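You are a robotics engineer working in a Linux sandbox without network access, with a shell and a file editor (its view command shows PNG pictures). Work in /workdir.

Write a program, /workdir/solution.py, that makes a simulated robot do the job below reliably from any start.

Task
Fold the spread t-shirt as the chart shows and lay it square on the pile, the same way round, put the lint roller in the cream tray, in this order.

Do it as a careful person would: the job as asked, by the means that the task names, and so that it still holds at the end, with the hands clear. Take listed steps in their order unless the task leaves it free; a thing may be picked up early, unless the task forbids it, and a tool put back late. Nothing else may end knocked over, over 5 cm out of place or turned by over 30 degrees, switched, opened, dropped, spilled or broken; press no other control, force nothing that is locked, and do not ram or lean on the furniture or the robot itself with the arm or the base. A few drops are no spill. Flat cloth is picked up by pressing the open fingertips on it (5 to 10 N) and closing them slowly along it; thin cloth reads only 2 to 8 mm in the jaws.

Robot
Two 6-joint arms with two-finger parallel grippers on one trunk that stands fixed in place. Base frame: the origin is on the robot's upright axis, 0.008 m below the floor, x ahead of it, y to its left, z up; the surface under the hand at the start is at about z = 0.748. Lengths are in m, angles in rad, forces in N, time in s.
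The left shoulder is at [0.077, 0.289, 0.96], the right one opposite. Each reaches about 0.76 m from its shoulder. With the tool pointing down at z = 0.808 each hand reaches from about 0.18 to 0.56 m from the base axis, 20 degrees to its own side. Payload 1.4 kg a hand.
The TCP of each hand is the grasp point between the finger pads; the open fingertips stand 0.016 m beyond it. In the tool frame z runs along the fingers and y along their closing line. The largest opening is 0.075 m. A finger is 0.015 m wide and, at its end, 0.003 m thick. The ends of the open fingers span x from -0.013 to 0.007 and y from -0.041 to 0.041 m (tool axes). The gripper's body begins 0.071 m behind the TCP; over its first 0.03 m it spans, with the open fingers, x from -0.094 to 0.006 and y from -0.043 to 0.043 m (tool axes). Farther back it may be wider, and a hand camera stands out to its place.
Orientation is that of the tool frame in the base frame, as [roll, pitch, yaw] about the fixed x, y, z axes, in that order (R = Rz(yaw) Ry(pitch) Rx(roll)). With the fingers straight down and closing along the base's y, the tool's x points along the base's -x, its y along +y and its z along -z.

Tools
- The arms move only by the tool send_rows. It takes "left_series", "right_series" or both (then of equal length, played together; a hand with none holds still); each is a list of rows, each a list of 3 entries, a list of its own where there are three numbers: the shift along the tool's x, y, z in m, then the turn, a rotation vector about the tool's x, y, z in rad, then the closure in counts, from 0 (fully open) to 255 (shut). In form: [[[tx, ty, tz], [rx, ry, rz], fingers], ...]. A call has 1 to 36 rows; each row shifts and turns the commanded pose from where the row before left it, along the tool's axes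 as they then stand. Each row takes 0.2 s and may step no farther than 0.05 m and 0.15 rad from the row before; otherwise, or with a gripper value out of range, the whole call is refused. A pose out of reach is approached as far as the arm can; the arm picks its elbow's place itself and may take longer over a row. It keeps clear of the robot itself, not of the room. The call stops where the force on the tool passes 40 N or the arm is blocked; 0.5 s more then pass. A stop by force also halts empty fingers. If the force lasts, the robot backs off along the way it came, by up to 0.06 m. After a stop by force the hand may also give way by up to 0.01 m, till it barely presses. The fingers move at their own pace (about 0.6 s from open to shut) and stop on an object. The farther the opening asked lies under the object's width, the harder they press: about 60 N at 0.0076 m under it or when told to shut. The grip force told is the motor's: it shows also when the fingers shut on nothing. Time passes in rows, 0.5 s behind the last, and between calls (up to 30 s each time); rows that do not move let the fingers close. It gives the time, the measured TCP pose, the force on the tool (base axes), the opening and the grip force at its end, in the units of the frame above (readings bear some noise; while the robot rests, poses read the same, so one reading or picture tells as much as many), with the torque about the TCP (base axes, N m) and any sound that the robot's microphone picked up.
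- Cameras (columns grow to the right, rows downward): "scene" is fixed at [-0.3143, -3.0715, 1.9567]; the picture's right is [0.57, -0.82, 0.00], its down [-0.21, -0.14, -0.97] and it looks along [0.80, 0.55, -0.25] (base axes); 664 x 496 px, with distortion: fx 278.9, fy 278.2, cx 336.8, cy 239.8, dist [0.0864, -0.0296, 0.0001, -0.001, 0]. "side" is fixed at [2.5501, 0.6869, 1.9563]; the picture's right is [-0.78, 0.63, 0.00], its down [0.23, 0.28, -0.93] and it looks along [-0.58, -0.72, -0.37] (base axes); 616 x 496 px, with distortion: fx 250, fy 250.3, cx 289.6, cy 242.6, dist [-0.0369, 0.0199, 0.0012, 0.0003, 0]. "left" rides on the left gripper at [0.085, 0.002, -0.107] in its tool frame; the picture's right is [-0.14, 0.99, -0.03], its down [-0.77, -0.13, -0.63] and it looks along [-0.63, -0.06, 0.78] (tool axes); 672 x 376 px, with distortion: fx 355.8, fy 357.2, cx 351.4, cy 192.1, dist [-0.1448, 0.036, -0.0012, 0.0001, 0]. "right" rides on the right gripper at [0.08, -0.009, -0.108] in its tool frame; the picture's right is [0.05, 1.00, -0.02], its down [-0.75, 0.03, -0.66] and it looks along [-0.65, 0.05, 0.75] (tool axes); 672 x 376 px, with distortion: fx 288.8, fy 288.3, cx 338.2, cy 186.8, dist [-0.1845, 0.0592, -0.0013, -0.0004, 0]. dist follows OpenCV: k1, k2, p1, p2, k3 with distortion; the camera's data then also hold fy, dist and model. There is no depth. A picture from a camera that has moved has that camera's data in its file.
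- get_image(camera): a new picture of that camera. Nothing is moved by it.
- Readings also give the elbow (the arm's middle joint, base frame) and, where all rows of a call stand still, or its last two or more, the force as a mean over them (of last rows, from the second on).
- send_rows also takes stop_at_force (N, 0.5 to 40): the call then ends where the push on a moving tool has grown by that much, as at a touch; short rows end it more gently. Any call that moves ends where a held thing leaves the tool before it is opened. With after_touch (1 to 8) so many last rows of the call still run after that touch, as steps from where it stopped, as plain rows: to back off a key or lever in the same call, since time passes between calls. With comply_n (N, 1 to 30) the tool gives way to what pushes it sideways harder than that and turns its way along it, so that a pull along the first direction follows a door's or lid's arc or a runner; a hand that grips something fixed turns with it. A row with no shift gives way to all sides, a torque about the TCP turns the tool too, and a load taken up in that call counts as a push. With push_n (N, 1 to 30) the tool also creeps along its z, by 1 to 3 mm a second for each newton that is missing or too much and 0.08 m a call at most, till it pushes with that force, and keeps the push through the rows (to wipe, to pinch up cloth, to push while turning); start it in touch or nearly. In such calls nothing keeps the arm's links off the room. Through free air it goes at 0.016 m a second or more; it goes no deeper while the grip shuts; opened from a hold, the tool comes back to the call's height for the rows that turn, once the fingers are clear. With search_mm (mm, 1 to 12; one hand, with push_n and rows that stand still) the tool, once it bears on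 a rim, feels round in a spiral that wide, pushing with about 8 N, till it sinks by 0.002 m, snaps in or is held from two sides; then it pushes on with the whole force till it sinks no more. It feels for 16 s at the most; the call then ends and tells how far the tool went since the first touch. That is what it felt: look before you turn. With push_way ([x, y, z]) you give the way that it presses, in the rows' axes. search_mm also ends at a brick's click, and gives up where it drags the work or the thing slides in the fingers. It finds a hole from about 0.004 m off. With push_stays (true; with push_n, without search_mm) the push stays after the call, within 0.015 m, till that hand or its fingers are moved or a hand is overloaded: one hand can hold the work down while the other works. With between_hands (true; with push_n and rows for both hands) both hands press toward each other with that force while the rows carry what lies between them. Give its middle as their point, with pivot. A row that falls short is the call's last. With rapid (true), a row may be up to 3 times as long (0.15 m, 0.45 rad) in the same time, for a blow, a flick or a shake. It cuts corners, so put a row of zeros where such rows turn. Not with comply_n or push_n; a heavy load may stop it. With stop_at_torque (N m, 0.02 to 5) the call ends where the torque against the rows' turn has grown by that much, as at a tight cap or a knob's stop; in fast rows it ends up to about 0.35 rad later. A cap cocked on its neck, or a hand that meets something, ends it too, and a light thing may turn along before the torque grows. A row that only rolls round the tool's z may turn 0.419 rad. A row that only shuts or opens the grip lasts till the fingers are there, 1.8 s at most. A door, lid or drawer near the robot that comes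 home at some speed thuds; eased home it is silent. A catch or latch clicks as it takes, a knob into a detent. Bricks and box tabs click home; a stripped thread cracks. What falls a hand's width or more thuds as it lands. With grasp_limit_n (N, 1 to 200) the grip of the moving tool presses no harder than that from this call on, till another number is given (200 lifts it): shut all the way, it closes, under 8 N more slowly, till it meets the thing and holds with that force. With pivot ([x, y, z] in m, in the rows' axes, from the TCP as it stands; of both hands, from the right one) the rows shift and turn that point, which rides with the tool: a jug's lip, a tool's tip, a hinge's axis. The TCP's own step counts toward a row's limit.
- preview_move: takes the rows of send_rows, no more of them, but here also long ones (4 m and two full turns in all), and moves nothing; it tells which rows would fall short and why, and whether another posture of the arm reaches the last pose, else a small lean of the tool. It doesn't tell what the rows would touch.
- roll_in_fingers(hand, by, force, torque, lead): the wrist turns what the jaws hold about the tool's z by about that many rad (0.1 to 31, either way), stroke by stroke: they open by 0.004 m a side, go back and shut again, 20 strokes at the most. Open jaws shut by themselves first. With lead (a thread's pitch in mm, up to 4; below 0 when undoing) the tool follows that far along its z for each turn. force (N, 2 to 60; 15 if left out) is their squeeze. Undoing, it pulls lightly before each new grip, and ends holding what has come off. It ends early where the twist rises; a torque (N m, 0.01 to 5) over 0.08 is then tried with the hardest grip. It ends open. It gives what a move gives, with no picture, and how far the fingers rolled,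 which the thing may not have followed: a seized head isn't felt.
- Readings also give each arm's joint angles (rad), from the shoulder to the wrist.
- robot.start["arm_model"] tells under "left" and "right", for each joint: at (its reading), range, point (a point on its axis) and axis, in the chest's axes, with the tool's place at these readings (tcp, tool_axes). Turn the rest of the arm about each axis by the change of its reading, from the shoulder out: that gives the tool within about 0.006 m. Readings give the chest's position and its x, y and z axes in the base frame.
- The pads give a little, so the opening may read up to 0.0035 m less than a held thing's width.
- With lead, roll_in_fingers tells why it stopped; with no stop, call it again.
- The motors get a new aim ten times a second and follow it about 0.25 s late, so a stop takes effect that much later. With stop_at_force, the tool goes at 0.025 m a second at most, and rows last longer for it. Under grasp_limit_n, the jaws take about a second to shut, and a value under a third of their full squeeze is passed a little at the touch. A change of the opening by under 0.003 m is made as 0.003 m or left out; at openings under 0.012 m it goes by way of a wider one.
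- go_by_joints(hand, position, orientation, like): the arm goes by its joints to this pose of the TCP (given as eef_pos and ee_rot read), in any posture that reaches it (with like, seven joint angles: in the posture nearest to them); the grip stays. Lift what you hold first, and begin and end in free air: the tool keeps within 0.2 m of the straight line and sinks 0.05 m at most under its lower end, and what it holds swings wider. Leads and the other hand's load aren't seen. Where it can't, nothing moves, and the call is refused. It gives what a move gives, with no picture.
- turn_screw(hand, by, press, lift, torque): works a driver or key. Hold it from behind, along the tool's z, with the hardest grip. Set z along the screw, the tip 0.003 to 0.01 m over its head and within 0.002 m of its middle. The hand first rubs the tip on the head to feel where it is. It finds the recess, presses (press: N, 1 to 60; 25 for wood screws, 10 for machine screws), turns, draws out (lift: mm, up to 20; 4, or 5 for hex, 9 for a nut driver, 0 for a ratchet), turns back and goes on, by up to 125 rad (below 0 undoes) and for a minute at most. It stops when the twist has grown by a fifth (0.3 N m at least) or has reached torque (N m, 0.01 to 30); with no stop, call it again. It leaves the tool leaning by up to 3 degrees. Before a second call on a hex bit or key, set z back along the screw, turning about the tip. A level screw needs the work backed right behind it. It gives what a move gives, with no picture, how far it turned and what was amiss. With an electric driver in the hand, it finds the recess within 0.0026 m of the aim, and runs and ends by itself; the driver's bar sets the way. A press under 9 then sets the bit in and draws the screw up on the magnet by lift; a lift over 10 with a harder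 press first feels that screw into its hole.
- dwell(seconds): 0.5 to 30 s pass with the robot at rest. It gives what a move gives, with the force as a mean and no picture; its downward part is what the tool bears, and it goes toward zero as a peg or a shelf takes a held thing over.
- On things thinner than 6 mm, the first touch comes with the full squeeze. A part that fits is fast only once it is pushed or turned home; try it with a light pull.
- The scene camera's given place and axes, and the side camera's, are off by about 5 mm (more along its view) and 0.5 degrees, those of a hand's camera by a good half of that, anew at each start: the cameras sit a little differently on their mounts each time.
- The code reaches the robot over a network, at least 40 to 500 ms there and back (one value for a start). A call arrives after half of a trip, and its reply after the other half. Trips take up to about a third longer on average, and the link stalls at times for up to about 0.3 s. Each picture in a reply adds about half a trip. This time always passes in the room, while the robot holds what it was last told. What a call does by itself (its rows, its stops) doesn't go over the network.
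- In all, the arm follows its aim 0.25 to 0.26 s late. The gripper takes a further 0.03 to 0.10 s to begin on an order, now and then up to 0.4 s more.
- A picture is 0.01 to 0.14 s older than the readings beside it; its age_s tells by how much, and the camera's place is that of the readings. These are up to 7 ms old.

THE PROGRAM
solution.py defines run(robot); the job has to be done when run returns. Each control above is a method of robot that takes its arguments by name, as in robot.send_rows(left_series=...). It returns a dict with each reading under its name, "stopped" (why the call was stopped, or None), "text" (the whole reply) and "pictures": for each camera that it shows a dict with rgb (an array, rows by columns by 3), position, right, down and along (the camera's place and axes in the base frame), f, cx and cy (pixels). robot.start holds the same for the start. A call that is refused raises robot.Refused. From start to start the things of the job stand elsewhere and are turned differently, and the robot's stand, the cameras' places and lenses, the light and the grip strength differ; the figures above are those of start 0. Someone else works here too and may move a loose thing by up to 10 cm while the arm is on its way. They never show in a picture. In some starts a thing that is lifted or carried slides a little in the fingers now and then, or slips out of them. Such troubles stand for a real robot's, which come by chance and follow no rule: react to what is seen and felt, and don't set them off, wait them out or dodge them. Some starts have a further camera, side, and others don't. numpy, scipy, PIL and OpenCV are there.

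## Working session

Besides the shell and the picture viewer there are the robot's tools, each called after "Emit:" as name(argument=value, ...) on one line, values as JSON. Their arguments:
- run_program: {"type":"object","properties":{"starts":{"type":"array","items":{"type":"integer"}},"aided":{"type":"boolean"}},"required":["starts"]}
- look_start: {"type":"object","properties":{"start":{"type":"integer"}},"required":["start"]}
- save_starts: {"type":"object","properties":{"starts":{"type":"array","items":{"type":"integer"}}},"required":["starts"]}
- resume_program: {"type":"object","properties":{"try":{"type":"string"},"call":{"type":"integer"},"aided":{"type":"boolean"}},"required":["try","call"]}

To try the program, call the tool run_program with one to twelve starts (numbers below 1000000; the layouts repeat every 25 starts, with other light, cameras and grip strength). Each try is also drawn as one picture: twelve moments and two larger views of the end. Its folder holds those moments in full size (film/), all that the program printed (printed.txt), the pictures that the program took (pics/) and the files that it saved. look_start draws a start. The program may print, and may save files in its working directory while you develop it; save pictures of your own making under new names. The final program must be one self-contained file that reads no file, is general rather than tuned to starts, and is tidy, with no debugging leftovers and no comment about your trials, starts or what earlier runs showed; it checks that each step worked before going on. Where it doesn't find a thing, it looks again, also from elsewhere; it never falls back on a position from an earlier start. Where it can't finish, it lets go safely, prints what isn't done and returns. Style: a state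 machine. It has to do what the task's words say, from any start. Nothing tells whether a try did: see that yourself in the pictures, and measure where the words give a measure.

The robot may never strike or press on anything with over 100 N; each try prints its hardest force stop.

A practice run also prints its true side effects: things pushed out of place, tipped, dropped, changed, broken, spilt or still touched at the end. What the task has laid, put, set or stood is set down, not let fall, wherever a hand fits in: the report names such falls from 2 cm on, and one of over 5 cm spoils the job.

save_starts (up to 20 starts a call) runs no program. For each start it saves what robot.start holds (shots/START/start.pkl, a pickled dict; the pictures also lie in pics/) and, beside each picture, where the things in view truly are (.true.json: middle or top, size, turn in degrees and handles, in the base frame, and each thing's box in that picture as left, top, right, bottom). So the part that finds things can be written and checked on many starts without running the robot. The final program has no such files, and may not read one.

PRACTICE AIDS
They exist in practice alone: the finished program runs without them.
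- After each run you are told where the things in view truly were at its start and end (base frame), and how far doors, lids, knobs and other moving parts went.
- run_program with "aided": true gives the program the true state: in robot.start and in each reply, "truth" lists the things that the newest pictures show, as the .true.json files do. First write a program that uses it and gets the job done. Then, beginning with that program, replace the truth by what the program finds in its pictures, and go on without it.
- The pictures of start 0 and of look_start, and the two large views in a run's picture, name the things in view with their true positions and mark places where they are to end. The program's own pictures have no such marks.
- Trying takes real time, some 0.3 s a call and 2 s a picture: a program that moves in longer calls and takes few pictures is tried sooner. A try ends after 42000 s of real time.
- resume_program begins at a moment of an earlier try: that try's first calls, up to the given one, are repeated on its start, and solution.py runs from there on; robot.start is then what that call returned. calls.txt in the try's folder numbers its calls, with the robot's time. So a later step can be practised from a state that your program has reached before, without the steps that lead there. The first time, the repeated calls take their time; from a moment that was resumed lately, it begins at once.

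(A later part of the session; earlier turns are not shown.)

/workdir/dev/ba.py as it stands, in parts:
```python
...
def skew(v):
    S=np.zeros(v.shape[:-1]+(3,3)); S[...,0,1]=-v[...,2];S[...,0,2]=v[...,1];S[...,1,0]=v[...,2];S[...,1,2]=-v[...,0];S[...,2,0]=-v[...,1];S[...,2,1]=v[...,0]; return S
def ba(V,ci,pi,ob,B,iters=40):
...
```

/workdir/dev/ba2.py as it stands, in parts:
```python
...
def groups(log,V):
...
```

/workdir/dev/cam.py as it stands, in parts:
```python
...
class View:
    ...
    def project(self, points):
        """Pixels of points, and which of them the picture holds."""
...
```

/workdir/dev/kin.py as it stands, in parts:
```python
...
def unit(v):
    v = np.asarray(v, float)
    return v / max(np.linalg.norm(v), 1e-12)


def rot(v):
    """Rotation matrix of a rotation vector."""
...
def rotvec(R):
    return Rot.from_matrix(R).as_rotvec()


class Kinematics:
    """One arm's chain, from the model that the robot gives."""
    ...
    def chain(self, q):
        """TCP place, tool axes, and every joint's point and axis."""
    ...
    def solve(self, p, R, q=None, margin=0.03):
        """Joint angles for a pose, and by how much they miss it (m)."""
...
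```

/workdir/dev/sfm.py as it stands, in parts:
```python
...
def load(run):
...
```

```bash
cd /workdir/dev && cat > t2.py <<'E'
from ba2 import *
from PIL import Image
out=[]
for run in ['004_start1','004_start5','004_start9']:
    log,V=load(run); tr=pickle.load(open(f'/tmp/tr_{run}.pkl','rb')); G=groups(log,V)
    K={h:Kinematics(log[0][1],h) for h in('left','right')}
    d=np.array([np.r_[K[v.hand].chain(v.q)[0]-v.tcp,rotvec(K[v.hand].chain(v.q)[1]@v.tR.T)] for v in V]); print('fk vs read',d.mean(0)*1e3,d.std(0)*1e3)
    for h in K:
        d=np.array([np.r_[v.tR.T@(v.p-v.tcp),rotvec(v.tR.T@v.R)] for v in V if v.hand==h]); print('mount',d.mean(0)*1e3,d.std(0)*1e3)
    sg=dict(joint=.04,camR=.004,camT=.003,sag=.0014,lashg=.003,lashd=.001,nR=.001,nT=.0007)
    th,e,n,X,S=ba(V,*tr,np.concatenate([G[k]*s for k,s in sg.items()],2),iters=80)
    print(np.degrees(th[:12]*.04).round(2))
    for v,ei in zip(V,e): v.R=rot(ei[:3])@v.R; v.p=v.p+ei[3:]
    t=[t for t in log[0][1]['truth'] if t['name']=='teal t-shirt'][0]
    z=t['centre'][2]; res=0.002
    gx,gy=np.meshgrid(np.arange(1.0,0.05,-res),np.arange(.75,-.7,-res),indexing='ij'); P=np.c_[gx.ravel(),gy.ravel(),np.full(gx.size,z)]
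    st=[]
    for v in V:
        g=np.array([u.rgb.max(2) for u in V if u.hand==v.hand][::3]); m=cv2.dilate((np.percentile(g,80,axis=0)<110).astype(np.uint8),np.ones((15,15)))
        uv,ok=v.project(P); uv=uv.reshape(gx.shape+(2,)).astype(np.float32)
        im=cv2.remap(v.rgb,uv,None,cv2.INTER_LINEAR).astype(np.float16); im[~ok.reshape(gx.shape)|(cv2.remap(m,uv,None,0)>0)]=np.nan; st.append(im)
    im=np.nan_to_num(np.nanmedian(np.array(st),0)).astype(np.uint8)
    for c in t['own_corners']+[t['neck']]: cv2.circle(im,(round((.75-c[1])/res),round((1-c[0])/res)),2,(255,0,0),-1)
    out.append(im)
Image.fromarray(np.vstack(out)).save('/tmp/a.png')
a=Image.open('../runs/003_start1/pics/012_left.png').rotate(180).crop((220,190,460,290)).resize((960,400),Image.LANCZOS)
b=Image.open('../shots/9/pics/000_right.png').rotate(180).crop((210,240,450,340)).resize((960,400),Image.LANCZOS)
Image.fromarray(np.vstack([np.array(a),np.array(b)])).save('/tmp/b.png')
E
python3 t2.py 2>&1 | grep -v Warn
```

```text
  im=np.nan_to_num(np.nanmedian(np.array(st),0)).astype(np.uint8)
fk vs read [ 0.132 -0.147  0.036 -0.058 -0.259 -0.161] [0.249 0.233 0.272 0.894 1.014 0.949]
mount [  87.854    6.236 -108.969 -518.493 -568.439 1517.382] [0.208 0.152 0.183 1.164 1.035 0.582]
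mount [  83.833   -5.769 -106.106 -492.472 -424.229 1310.269] [0.142 0.324 0.239 0.731 1.748 0.993]
[ 1.31  0.64 -0.45 -1.9   1.45  1.2  -0.26  0.29  0.06 -0.14  1.92  0.66]
fk vs read [ 0.061 -0.071  0.001 -0.046 -0.27  -0.475] [0.247 0.218 0.273 0.874 1.123 0.932]
mount [  88.89     5.165 -110.451 -516.755 -432.546 1649.833] [0.176 0.127 0.183 0.771 0.623 0.67 ]
mount [  78.645   -3.939 -107.221 -615.668 -515.109 1421.287] [0.152 0.206 0.22  0.592 0.88  0.715]
[-1.66  0.97  1.04 -3.84  0.09 -1.1   2.53 -0.13  0.66 -7.89  2.43  0.97]
fk vs read [-0.026 -0.225 -0.005 -0.131  0.202 -0.061] [0.246 0.243 0.287 0.887 1.051 0.983]
mount [  80.245   13.325 -105.687 -441.353 -566.67  1585.389] [0.188 0.154 0.125 0.725 0.962 0.929]
mount [  75.579  -12.745 -105.281 -642.047 -504.514 1424.285] [0.287 0.18  0.145 0.878 0.975 0.748]
[-2.79 -0.14  0.52  2.16  0.68 -0.74  3.41 -0.38 -0.46 -3.89  1.29  1.52]
```

View /tmp/a.png

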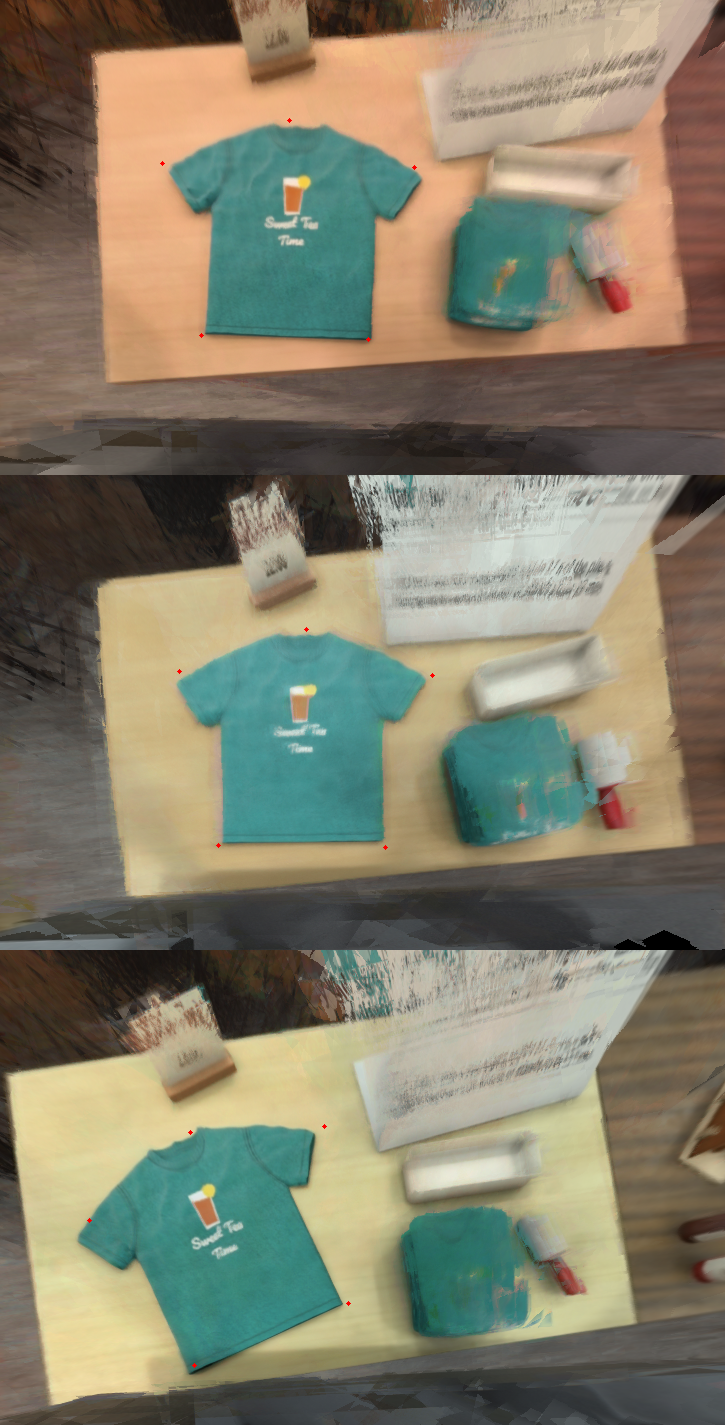

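View /tmp/b.png

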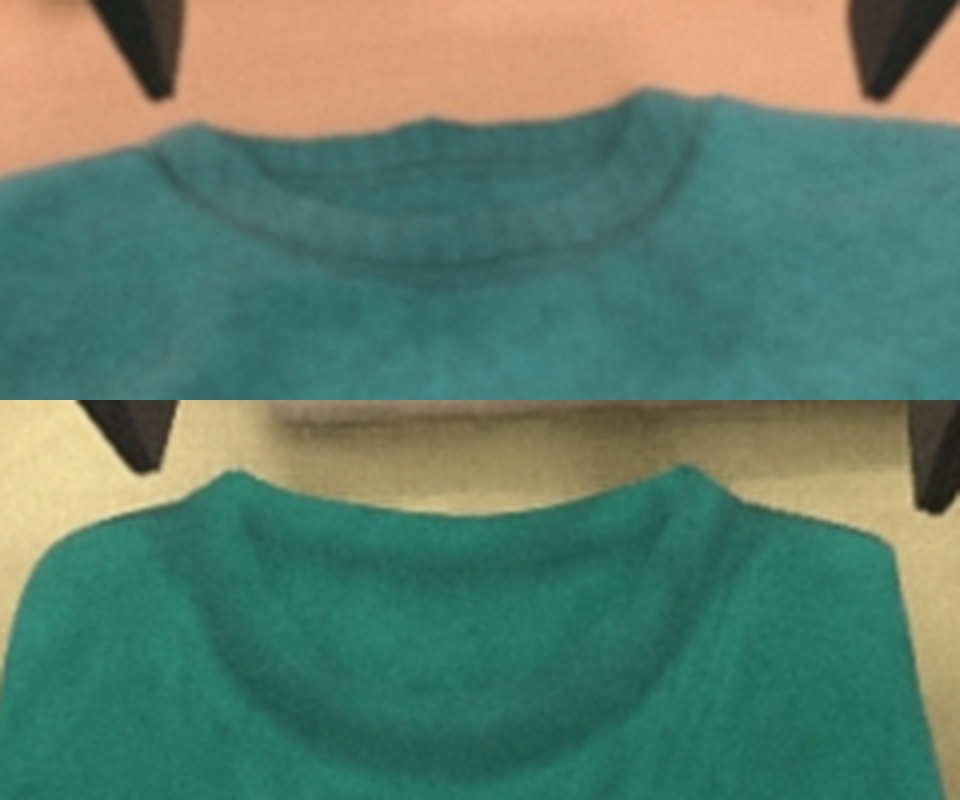

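```bash
cd /workdir/dev && cat > t3.py <<'E'
from ba2 import *
from PIL import Image
import copy,warnings; warnings.simplefilter('ignore')
def mosaic(V,plane,res=0.002):
    gx,gy=np.meshgrid(np.arange(1.0,0.05,-res),np.arange(.75,-.2,-res),indexing='ij'); P=np.c_[gx.ravel(),gy.ravel(),np.ones(gx.size)]; P[:,2]=P@plane
    st=[]
    for v in V:
        g=np.array([u.rgb.max(2) for u in V if u.hand==v.hand][::3]); m=cv2.dilate((np.percentile(g,80,axis=0)<110).astype(np.uint8),np.ones((15,15)))
        uv,ok=v.project(P); uv=uv.reshape(gx.shape+(2,)).astype(np.float32)
        im=cv2.remap(v.rgb,uv,None,cv2.INTER_LINEAR).astype(np.float16); im[~ok.reshape(gx.shape)|(cv2.remap(m,uv,None,0)>0)]=np.nan; st.append(im)
    return np.nan_to_num(np.nanmedian(np.array(st),0)).astype(np.float32),P.reshape(gx.shape+(3,))
for run in ['004_start1','004_start5','004_start9']:
    log,V0=load(run); tr=pickle.load(open(f'/tmp/tr_{run}.pkl','rb')); G=groups(log,V0); V=copy.deepcopy(V0)
    sg=dict(joint=.04,camR=.004,camT=.003,sag=.0014,lashg=.003,lashd=.001,nR=.01,nT=.004)
    th,e,n,X,S=ba(V,*tr,np.concatenate([G[k]*s for k,s in sg.items()],2),iters=60)
    for v,ei in zip(V,e): v.R=rot(ei[:3])@v.R; v.p=v.p+ei[3:]
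    t=[t for t in log[0][1]['truth'] if t['name']=='teal t-shirt'][0]; c=np.array(t['centre'])
    m=(np.linalg.norm(X[:,:2]-c[:2],axis=1)<0.3)&(abs(X[:,2]-c[2])<.03); Y=X[m]; w=np.ones(len(Y)); A=np.c_[Y[:,:2],np.ones(len(Y))]
    for _ in range(20):
        pl=np.linalg.lstsq(A*w[:,None],Y[:,2]*w,rcond=None)[0]; w=1/np.sqrt(1+((A@pl-Y[:,2])/.001)**2)
    im,P=mosaic(V,pl-[0,0,0.001])
    tl=(im[...,1]-im[...,0])/(im[...,1]+im[...,0]+1); mk=(tl>0.04).astype(np.uint8); _,lab=cv2.connectedComponents(mk); pts=P[lab==lab[round((1-c[0]+.1)/.002),round((.75-c[1])/.002)]]
    C=np.array(t['own_corners']); M=[]
    ax=unit(np.array(t['neck'])-C[:2].mean(0))
    for k,q in enumerate(C):
        side=unit((q-c)-ax*((q-c)@ax)); d=side-ax if k<2 else side+0.1*ax
        M.append(pts[np.argsort(pts@d)[-3:]].mean(0)+unit(d)*0.003)
    M=np.array(M); Rr=Rot.align_vectors(C-C.mean(0),M-M.mean(0))[0].as_matrix(); s=np.linalg.norm(C-C.mean(0))/np.linalg.norm(M-M.mean(0))
    print(run,'rot',np.degrees(rotvec(Rr)),'scale',s,'shift',C.mean(0)-M.mean(0),'res',np.abs(s*(M-M.mean(0))@Rr.T+C.mean(0)-C).max())
    E=[]
    for v,u in zip(V,V0):
        p=s*Rr@(v.p-M.mean(0))+C.mean(0); R=Rr@v.R@u.R.T; E.append(np.r_[rotvec(R),p-u.p,p+R@(u.tcp-u.p)-u.tcp])
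    E=np.array(E); cnt=np.bincount(tr[0])
    for h in('left','right'):
        k=np.array([v.hand==h for v in V])&(cnt>50)
        print(' ',h,'tcp err mean',E[k,6:].mean(0)*1e3,'std',E[k,6:].std(0)*1e3,'rot',np.degrees(np.linalg.norm(E[k,:3],axis=1)).mean())
    pickle.dump(E,open(f'/tmp/E_{run}.pkl','wb'))
E
OMP_NUM_THREADS=1 python3 t3.py 2>&1 | grep -v Warn
```

```text
004_start1 rot [-0.319 -0.668  0.786] scale 1.0091119565930482 shift [ 0.005  0.008 -0.   ] res 0.007035757377610599
  left tcp err mean [ 4.57   3.673 -2.078] std [1.602 6.348 2.239] rot 2.297436867625977
  right tcp err mean [4.188 0.41  1.097] std [1.589 2.799 2.622] rot 2.432552372536474
004_start5 rot [ 0.081 -0.887 -1.846] scale 1.000475935443684 shift [-0.004 -0.008  0.004] res 0.007518399824918143
  left tcp err mean [ 6.173  0.193 -2.68 ] std [1.819 2.333 2.774] rot 2.37784984229973
  right tcp err mean [ 0.064 19.378  3.002] std [4.676 7.152 5.113] rot 7.481550213618496
004_start9 rot [ 0.037 -0.671 -3.209] scale 0.9970475562031231 shift [ 0.017 -0.013 -0.002] res 0.008602954953891143
  left tcp err mean [ 6.389  8.676 -9.873] std [1.54  5.994 2.495] rot 3.1512685462647823
  right tcp err mean [-5.386 14.892  3.617] std [2.905 4.948 2.896] rot 5.0384297509674125
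```

```bash
cd /workdir/dev && cat > t4.py <<'E'
from ba2 import *
from scipy.optimize import least_squares
import copy,itertools
for run in ['004_start1','004_start5','004_start9']:
    log,V0=load(run); tr=pickle.load(open(f'/tmp/tr_{run}.pkl','rb')); G=groups(log,V0); V=copy.deepcopy(V0)
    sg=dict(joint=.04,camR=.004,camT=.003,sag=.0014,lashg=.003,lashd=.001,nR=.001,nT=.0007)
    th,e,n,X,S=ba(V,*tr,np.concatenate([G[k]*s for k,s in sg.items()],2),iters=60)
    for v,ei in zip(V,e): v.R=rot(ei[:3])@v.R; v.p=v.p+ei[3:]
    T=[None,None]+[r['truth'] for k,r in log if k=='pic']
    if run[-1]=='1': print(T[7])
    obs=[]
    for v,t in zip(V,T):
        for o in t or []:
            if o['name'] in('cream tray','folding chart','t-shirt price sign') and 'box' in o:
                c=np.array(o['centre']); c[2]=np.mean(o['foot_top_z'])
                obs.append((v,c+(np.array(list(itertools.product([-.5,.5],repeat=3)))*o['size'])@rot([0,0,np.radians(o['yaw'])]).T,np.array(o['box']),o['name']))
    obs=[o for o in obs if o[0].project(o[1])[1].all()]
    def f(x):
        r=[]
        for v,P,b,_ in obs:
            uv,_=v.project((P-[.4,0,.75])@rot(x[:3]).T*(1+x[6])+x[3:6]+[.4,0,.75]); r.append(np.r_[uv.min(0),uv.max(0)]-b)
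        return np.ravel(r)
    if obs:
      s=least_squares(f,np.zeros(7),loss='soft_l1'); print(len(obs),np.degrees(s.x[:3]),s.x[3:]*1e3,np.median(np.abs(s.fun)),np.median(s.fun.reshape(-1,4),0))
E
OMP_NUM_THREADS=1 python3 t4.py 2>&1 | grep -v Warn
```

```text
[{'name': 'teal t-shirt', 'centre': [0.557, 0.176, 0.748], 'corners': [[0.33, 0.348, 0.747], [0.322, 0.015, 0.748], [0.666, -0.078, 0.748], [0.673, 0.425, 0.747]], 'top_z': 0.756, 'own_corners': [[0.33, 0.348, 0.747], [0.322, 0.015, 0.748], [0.666, -0.078, 0.748], [0.673, 0.425, 0.747]], 'lies_open': 1.0, 'neck': [0.76, 0.172, 0.747]}, {'name': 'lint roller', 'centre': [0.457, -0.43, 0.764], 'size': [0.038, 0.171, 0.038], 'yaw': -65.0, 'tilt': 9, 'foot_top_z': [0.743, 0.786]}, {'name': 'tee tray', 'top': [0.639, -0.344, 0.75], 'size': [0.251, 0.081], 'yaw': -94.0}, {'name': 'small pepper jelly jar', 'centre': [0.443, -0.763, 0.776], 'size': [0.049, 0.049, 0.061], 'yaw': -121.0, 'tilt': 0, 'foot_top_z': [0.746, 0.807]}, {'name': 'folded teal t-shirt', 'centre': [0.457, -0.232, 0.795], 'corners': [[0.349, -0.152, 0.797], [0.334, -0.292, 0.796], [0.536, -0.335, 0.801], [0.556, -0.149, 0.801]], 'top_z': 0.806}, {'name': 'folded teal t-shirt', 'centre': [0.451, -0.231, 0.775], 'corners': [[0.344, -0.154, 0.776], [0.333, -0.292, 0.776], [0.53, -0.331, 0.766], [0.546, -0.147, 0.765]], 'top_z': 0.786}, {'name': 'folded teal t-shirt', 'centre': [0.457, -0.237, 0.755], 'corners': [[0.355, -0.156, 0.758], [0.337, -0.292, 0.757], [0.531, -0.34, 0.762], [0.555, -0.158, 0.763]], 'top_z': 0.765}, {'name': 'small fig jam jar', 'centre': [0.542, -0.806, 0.776], 'size': [0.049, 0.049, 0.061], 'yaw': -53.0, 'tilt': 0, 'foot_top_z': [0.746, 0.807]}, {'name': 'small chow chow jar', 'centre': [0.414, -0.913, 0.776], 'size': [0.049,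 0.049, 0.061], 'yaw': -100.0, 'tilt': 0, 'foot_top_z': [0.746, 0.807]}]
```

```bash
cd /workdir/dev && cat > t5.py <<'E'
from ba2 import *
for run in ['004_start1','004_start5','004_start9']:
    log,V=load(run); tr=pickle.load(open(f'/tmp/tr_{run}.pkl','rb')); G=groups(log,V)
    E=pickle.load(open(f'/tmp/E_{run}.pkl','rb'))[:,:6]; good=np.bincount(tr[0])>60
    g=np.zeros((len(V),6,7))
    for i,v in enumerate(V):
        d=v.p-[.5,.2,.75]; g[i,:3,:3]=np.eye(3); g[i,3:,:3]=-skew(d); g[i,3:,3:6]=np.eye(3)*.5; g[i,3:,6]=d
    G['gauge']=g
    for sg in (dict(gauge=.1,joint=.04,camR=.004,camT=.003,sag=.0014,lashg=.003,lashd=.001),dict(gauge=.003,joint=.04,camR=.004,camT=.003,sag=.0014,lashg=.003,lashd=.001,baseT=.01,baseR=.01)):
        B=np.concatenate([G[k]*s for k,s in sg.items()],2)[good]; W=np.array([1/.001]*3+[1/.0007]*3)
        A=(B*W[:,None]).reshape(-1,B.shape[2]); y=(E[good]*W).ravel(); H=A.T@A+np.eye(A.shape[1]); th=np.linalg.solve(H,A.T@y); sd=np.sqrt(np.diag(np.linalg.inv(H)))
        print(run,'res',((A@th-y).reshape(-1,6)/W).std(0)*1e3); o=0
        for k,s in sg.items():
            n=G[k].shape[2]
            if k in('gauge','joint','baseT','baseR','camT'): print('   ',k,(th[o:o+n]*s*1e3).round(1),(sd[o:o+n]*s*1e3).round(1) if k=='gauge' else '')
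            o+=n
E
OMP_NUM_THREADS=1 python3 t5.py 2>&1 | grep -v Warn
```

```text
004_start1 res [0.698 0.57  0.822 0.37  0.392 0.431]
    gauge [ -4.9 -14.7  16.5  10.5  18.5   5.7   7.8] [0.6 0.7 1.3 1.1 1.4 1.8 1. ]
    joint [ 22.6  11.5  -6.5 -34.2  25.3  20.6  -4.9   4.4   3.1  -4.5  33.1  11.8] 
    camT [ 1.8 -0.7 -2.2  3.8 -1.  -3.7] 
004_start1 res [0.618 0.498 0.836 0.296 0.33  0.378]
    gauge [-0.7 -2.2  0.3  0.6  0.3 -0.2  7.9] [2.7 2.7 2.9 2.9 2.9 2.9 1. ]
    joint [  5.3  11.4  -2.7 -38.   26.2  19.8   9.9   2.7   4.3  -2.7  34.3  10.8] 
    camT [ 2.1 -0.8 -2.2  3.5 -1.  -4.4] 
    baseT [ 1.1  1.8 -2.  11.2  4.  -1.8] 
    baseR [ -5.8 -12.3  -0.3  -1.9 -12.7   0.6] 
004_start5 res [1.679 1.428 0.869 1.791 0.812 1.11 ]
    gauge [  5.  -14.1 -30.7  -5.3 -16.7  25.8   1. ] [0.7 0.8 1.5 1.3 1.7 2.  1.1]
    joint [ -25.2   21.6   23.6  -75.2    1.8  -16.6   42.4   -3.3   17.4 -141.5   44.7   16.1] 
    camT [ 1.7  2.6 -0.3  3.3  1.2 -1.1] 
004_start5 res [1.161 1.285 0.979 1.66  0.797 0.905]
    gauge [ 0.2 -2.4 -1.1 -0.9  0.3  0.3  2.2] [2.7 2.7 2.9 2.9 2.9 2.9 1.1]
    joint [   2.    18.9    5.   -48.     2.3  -19.    10.4   -4.    21.7 -151.2   47.7   13.7] 
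    camT [ 2.4  3.4 -1.8  2.8  1.  -0.8] 
    baseT [ -0.5   1.7  -1.7 -20.    5.6   7.9] 
    baseR [  0.2 -19.4  -0.1   6.8  -6.7   0.7] 
004_start9 res [0.736 0.818 1.12  0.519 0.479 0.511]
    gauge [ -1.  -12.8 -54.5  27.1 -38.5   0.8  -2.4] [0.5 0.7 1.3 1.1 1.4 1.7 0.9]
    joint [-47.7   0.4   6.1  37.8  13.7 -13.   58.   -8.5   0.  -70.2  23.1  26.5] 
    camT [-0.7 -2.2  2.4  3.5  1.6 -4.3] 
004_start9 res [0.666 0.842 1.107 0.429 0.478 0.465]
    gauge [-0.3 -2.1 -1.2  0.1  0.4 -0.4 -1.8] [2.7 2.7 2.9 2.9 2.9 2.9 1. ]
    joint [  5.1  -1.3   1.1  45.8  13.3 -13.2   3.7  -8.5   1.  -74.9  23.7  25.4] 
    camT [-0.6 -1.9  1.9  3.3  1.4 -4. ] 
    baseT [ 17.4   3.9  -7.1 -15.6   4.6  -2.1] 
    baseR [ -0.3 -11.6  -0.3  -1.4  -7.7   0.2] 
```

```bash
cd /workdir/dev && cat > t6.py <<'E'
from ba2 import *
D=[]
for run in ['004_start1','004_start5','004_start9']:
    log,V=load(run); tr=pickle.load(open(f'/tmp/tr_{run}.pkl','rb')); G=groups(log,V)
    K={h:Kinematics(log[0][1],h) for h in('left','right')}
    sg=dict(joint=.04,camR=.004,camT=.003,sag=.0014,lashg=.003,lashd=.001,baseT=.015,nR=.001,nT=.001)
    G['joint'][:,:,[0,6]]*=.2
    th,e,n,X,S=ba(V,*tr,np.concatenate([G[k]*s for k,s in sg.items()],2))
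    off=(th[:12]*.04).reshape(2,6); off[:,0]*=.2; print(off*1e3)
    for v in V:
        m=v.tR.T@(v.p-v.tcp); M=v.tR.T@v.R
        p0,R0=K[v.hand].chain(v.q)[:2]; v.q=v.q+off[int(v.hand=='right')]; p,R=K[v.hand].chain(v.q)[:2]
        v.tcp=p; v.tR=R; v.p=p+R@R0.T@(v.p-p0); v.R=R@R0.T@v.R
    G=groups(log,V)
    B=np.concatenate([G[k]*s for k,s in sg.items()],2); B[:,:,[0,6]]*=.2
    th,e,n,X,S=ba(V,*tr,B)
    B=B.reshape(len(V)*6,-1); e=e.ravel(); b=S@e+np.linalg.solve(B@B.T,e)
    G['j1']=G['joint'][:,:,[0,6]].copy(); G['joint'][:,:,[0,6]]=0
    D.append(({k:g.reshape(len(e),-1)@g.reshape(len(e),-1).T for k,g in G.items()},S,b,G))
    for h,o in zip(K,off): print('  tcp err at start',(K[h].chain(K[h].at+o)[0]-K[h].tcp)*1e3)
names=list(D[0][0])
def nll(x):
    f=0
    for Cs,S,b,_ in D:
        C=sum(Cs[k]*np.exp(2*s) for k,s in zip(names,x))+1e-10*np.eye(len(b))+Cs['joint']*.03**2; M=np.eye(len(b))+C@S
        f+=np.linalg.slogdet(M)[1]-b@np.linalg.solve(M,C@b)
    return f/2
x=np.log(np.full(len(names),.002))
for it in range(6):
    for k in range(len(x)):
        x=min([np.r_[x[:k],x[k]+d,x[k+1:]] for d in np.array([-3,-1.5,-.7,0,.7,1.5])/(1+it)],key=nll)
print({k:float(np.exp(s).round(5)) for k,s in zip(names,x)})
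for Cs,S,b,G in D:
    C=sum(Cs[k]*np.exp(2*s) for k,s in zip(names,x))+Cs['joint']*.03**2; a=np.linalg.solve(np.eye(len(b))+S@C,b)
    for k,s in zip(names,x):
        if G[k].shape[2]<20 and s>np.log(4e-4): print(k,(1000*np.exp(2*s)*G[k].reshape(len(b),-1).T@a).round(1))
    print()
E
OMP_NUM_THREADS=1 python3 t6.py 2>&1 | grep -v Warn
```

```text
[[  8.743   8.552  -5.412 -34.653  25.488  19.987]
 [  7.945   0.981   1.828   0.278  33.606  10.74 ]]
  tcp err at start [ 7.786 -6.693 -3.079]
  tcp err at start [ 0.052 -2.733 -0.89 ]
[[   8.393    5.672    5.245  -41.13     0.947  -20.336]
 [   3.805   -0.665   18.217 -146.792   44.349   15.056]]
  tcp err at start [ 3.477 -7.231 -4.191]
  tcp err at start [31.995  2.429 -8.274]
[[  4.783  -4.056   3.102  46.231  13.053 -13.385]
 [  6.1    -3.632  -6.47  -72.075  24.298  26.853]]
  tcp err at start [-8.517  9.155  1.775]
  tcp err at start [18.583  5.688 -0.483]
{'joint': 0.0, 'jointTCP': 0.00393, 'gain': 0.0, 'sag': 0.00178, 'lashg': 0.00284, 'lashd': 0.00094, 'jnoise': 0.00037, 'len': 9e-05, 'twist': 0.00088, 'camR': 0.00284, 'camT': 0.00274, 'baseR': 0.00423, 'baseT': 0.0095, 'nR': 0.00036, 'nT': 0.00061, 'j1': 0.0}
jointTCP [-0.6  1.3  1.3  1.3  1.5  0.2  0.9 -1.  -1.  -1.  -1.  -0.2]
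sag [ 0.   0.9  1.2  2.1  2.1  0.   0.   0.8 -0.1  1.8  1.   0.4]
lashg [ 0.  -0.   0.   2.   2.5  0.2  0.   0.   0.   2.5  2.3  3.6]
lashd [-1.8 -0.1  0.  -0.1  0.2 -0.1 -2.  -0.1  0.3 -0.2 -0.3 -0.3]
twist [ 0.3  0.   0.6 -0.1  0.9 -0.3 -0.3 -0.6  0.4  0.1]
camR [ 5.3 -3.2 -3.3 -2.6  1.1  0.3]
camT [ 2.2 -0.6 -1.9  3.4 -0.8 -4.6]
baseR [-2.2  0.6 -0.2  2.4 -0.8 -0.3]
baseT [-4.1 -1.6  0.6  4.2  1.3 -0.7]

jointTCP [-0.5 -1.  -1.  -1.  -1.3  0.2 -2.2 -0.7 -0.7 -0.7 16.2 -0.4]
sag [0.  0.7 1.3 1.4 0.  0.2 0.  1.7 3.5 1.3 1.7 0. ]
lashg [ 0.   0.1 -0.   2.2  3.6  1.4  0.  -0.  -0.1  3.9  1.3  0.1]
lashd [-2.  -0.  -0.3  0.   0.2 -0.1 -2.5  0.1 -0.5  0.1 -0.  -0.5]
twist [ 0.1  0.5  0.4  0.2  0.4  1.  -1.  -1.7 -0.   0.2]
camR [ 2.3 -1.2 -0.7 -1.  -1.8 -2.4]
camT [ 2.1  3.9 -1.8  3.3  1.   0.7]
baseR [-2.1 -6.1 -1.   4.8  7.8  2.8]
baseT [ 12.2  -2.2  -6.7 -10.8  -0.    4.7]

jointTCP [-0.7 -0.2 -0.2 -0.2 -0.3 -0.1  0.5  0.7  0.7  0.7  0.4 -0.3]
sag [0.  0.9 0.2 1.9 1.8 0.5 0.  1.  1.1 1.5 0.2 0. ]
lashg [ 0.   0.   0.   2.4  2.5  4.   0.  -0.  -0.   2.8  2.6  0.4]
lashd [-2.2 -0.1  0.3 -0.3 -0.2 -0.4 -1.8 -0.2  0.  -0.1 -0.6 -0.6]
twist [ 0.8  0.4  0.5 -0.5 -0.1  0.4 -0.8  0.5 -0.3  0.3]
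camR [ 4.5  1.8  1.2 -1.1  0.9  0.1]
camT [-0.7 -1.6  1.8  3.2  1.7 -4.5]
baseR [ 0.2 -1.7  0.2  0.2  1.7  1.4]
baseT [ 18.4  -2.5  -4.3 -14.   -2.4   0.9]
```

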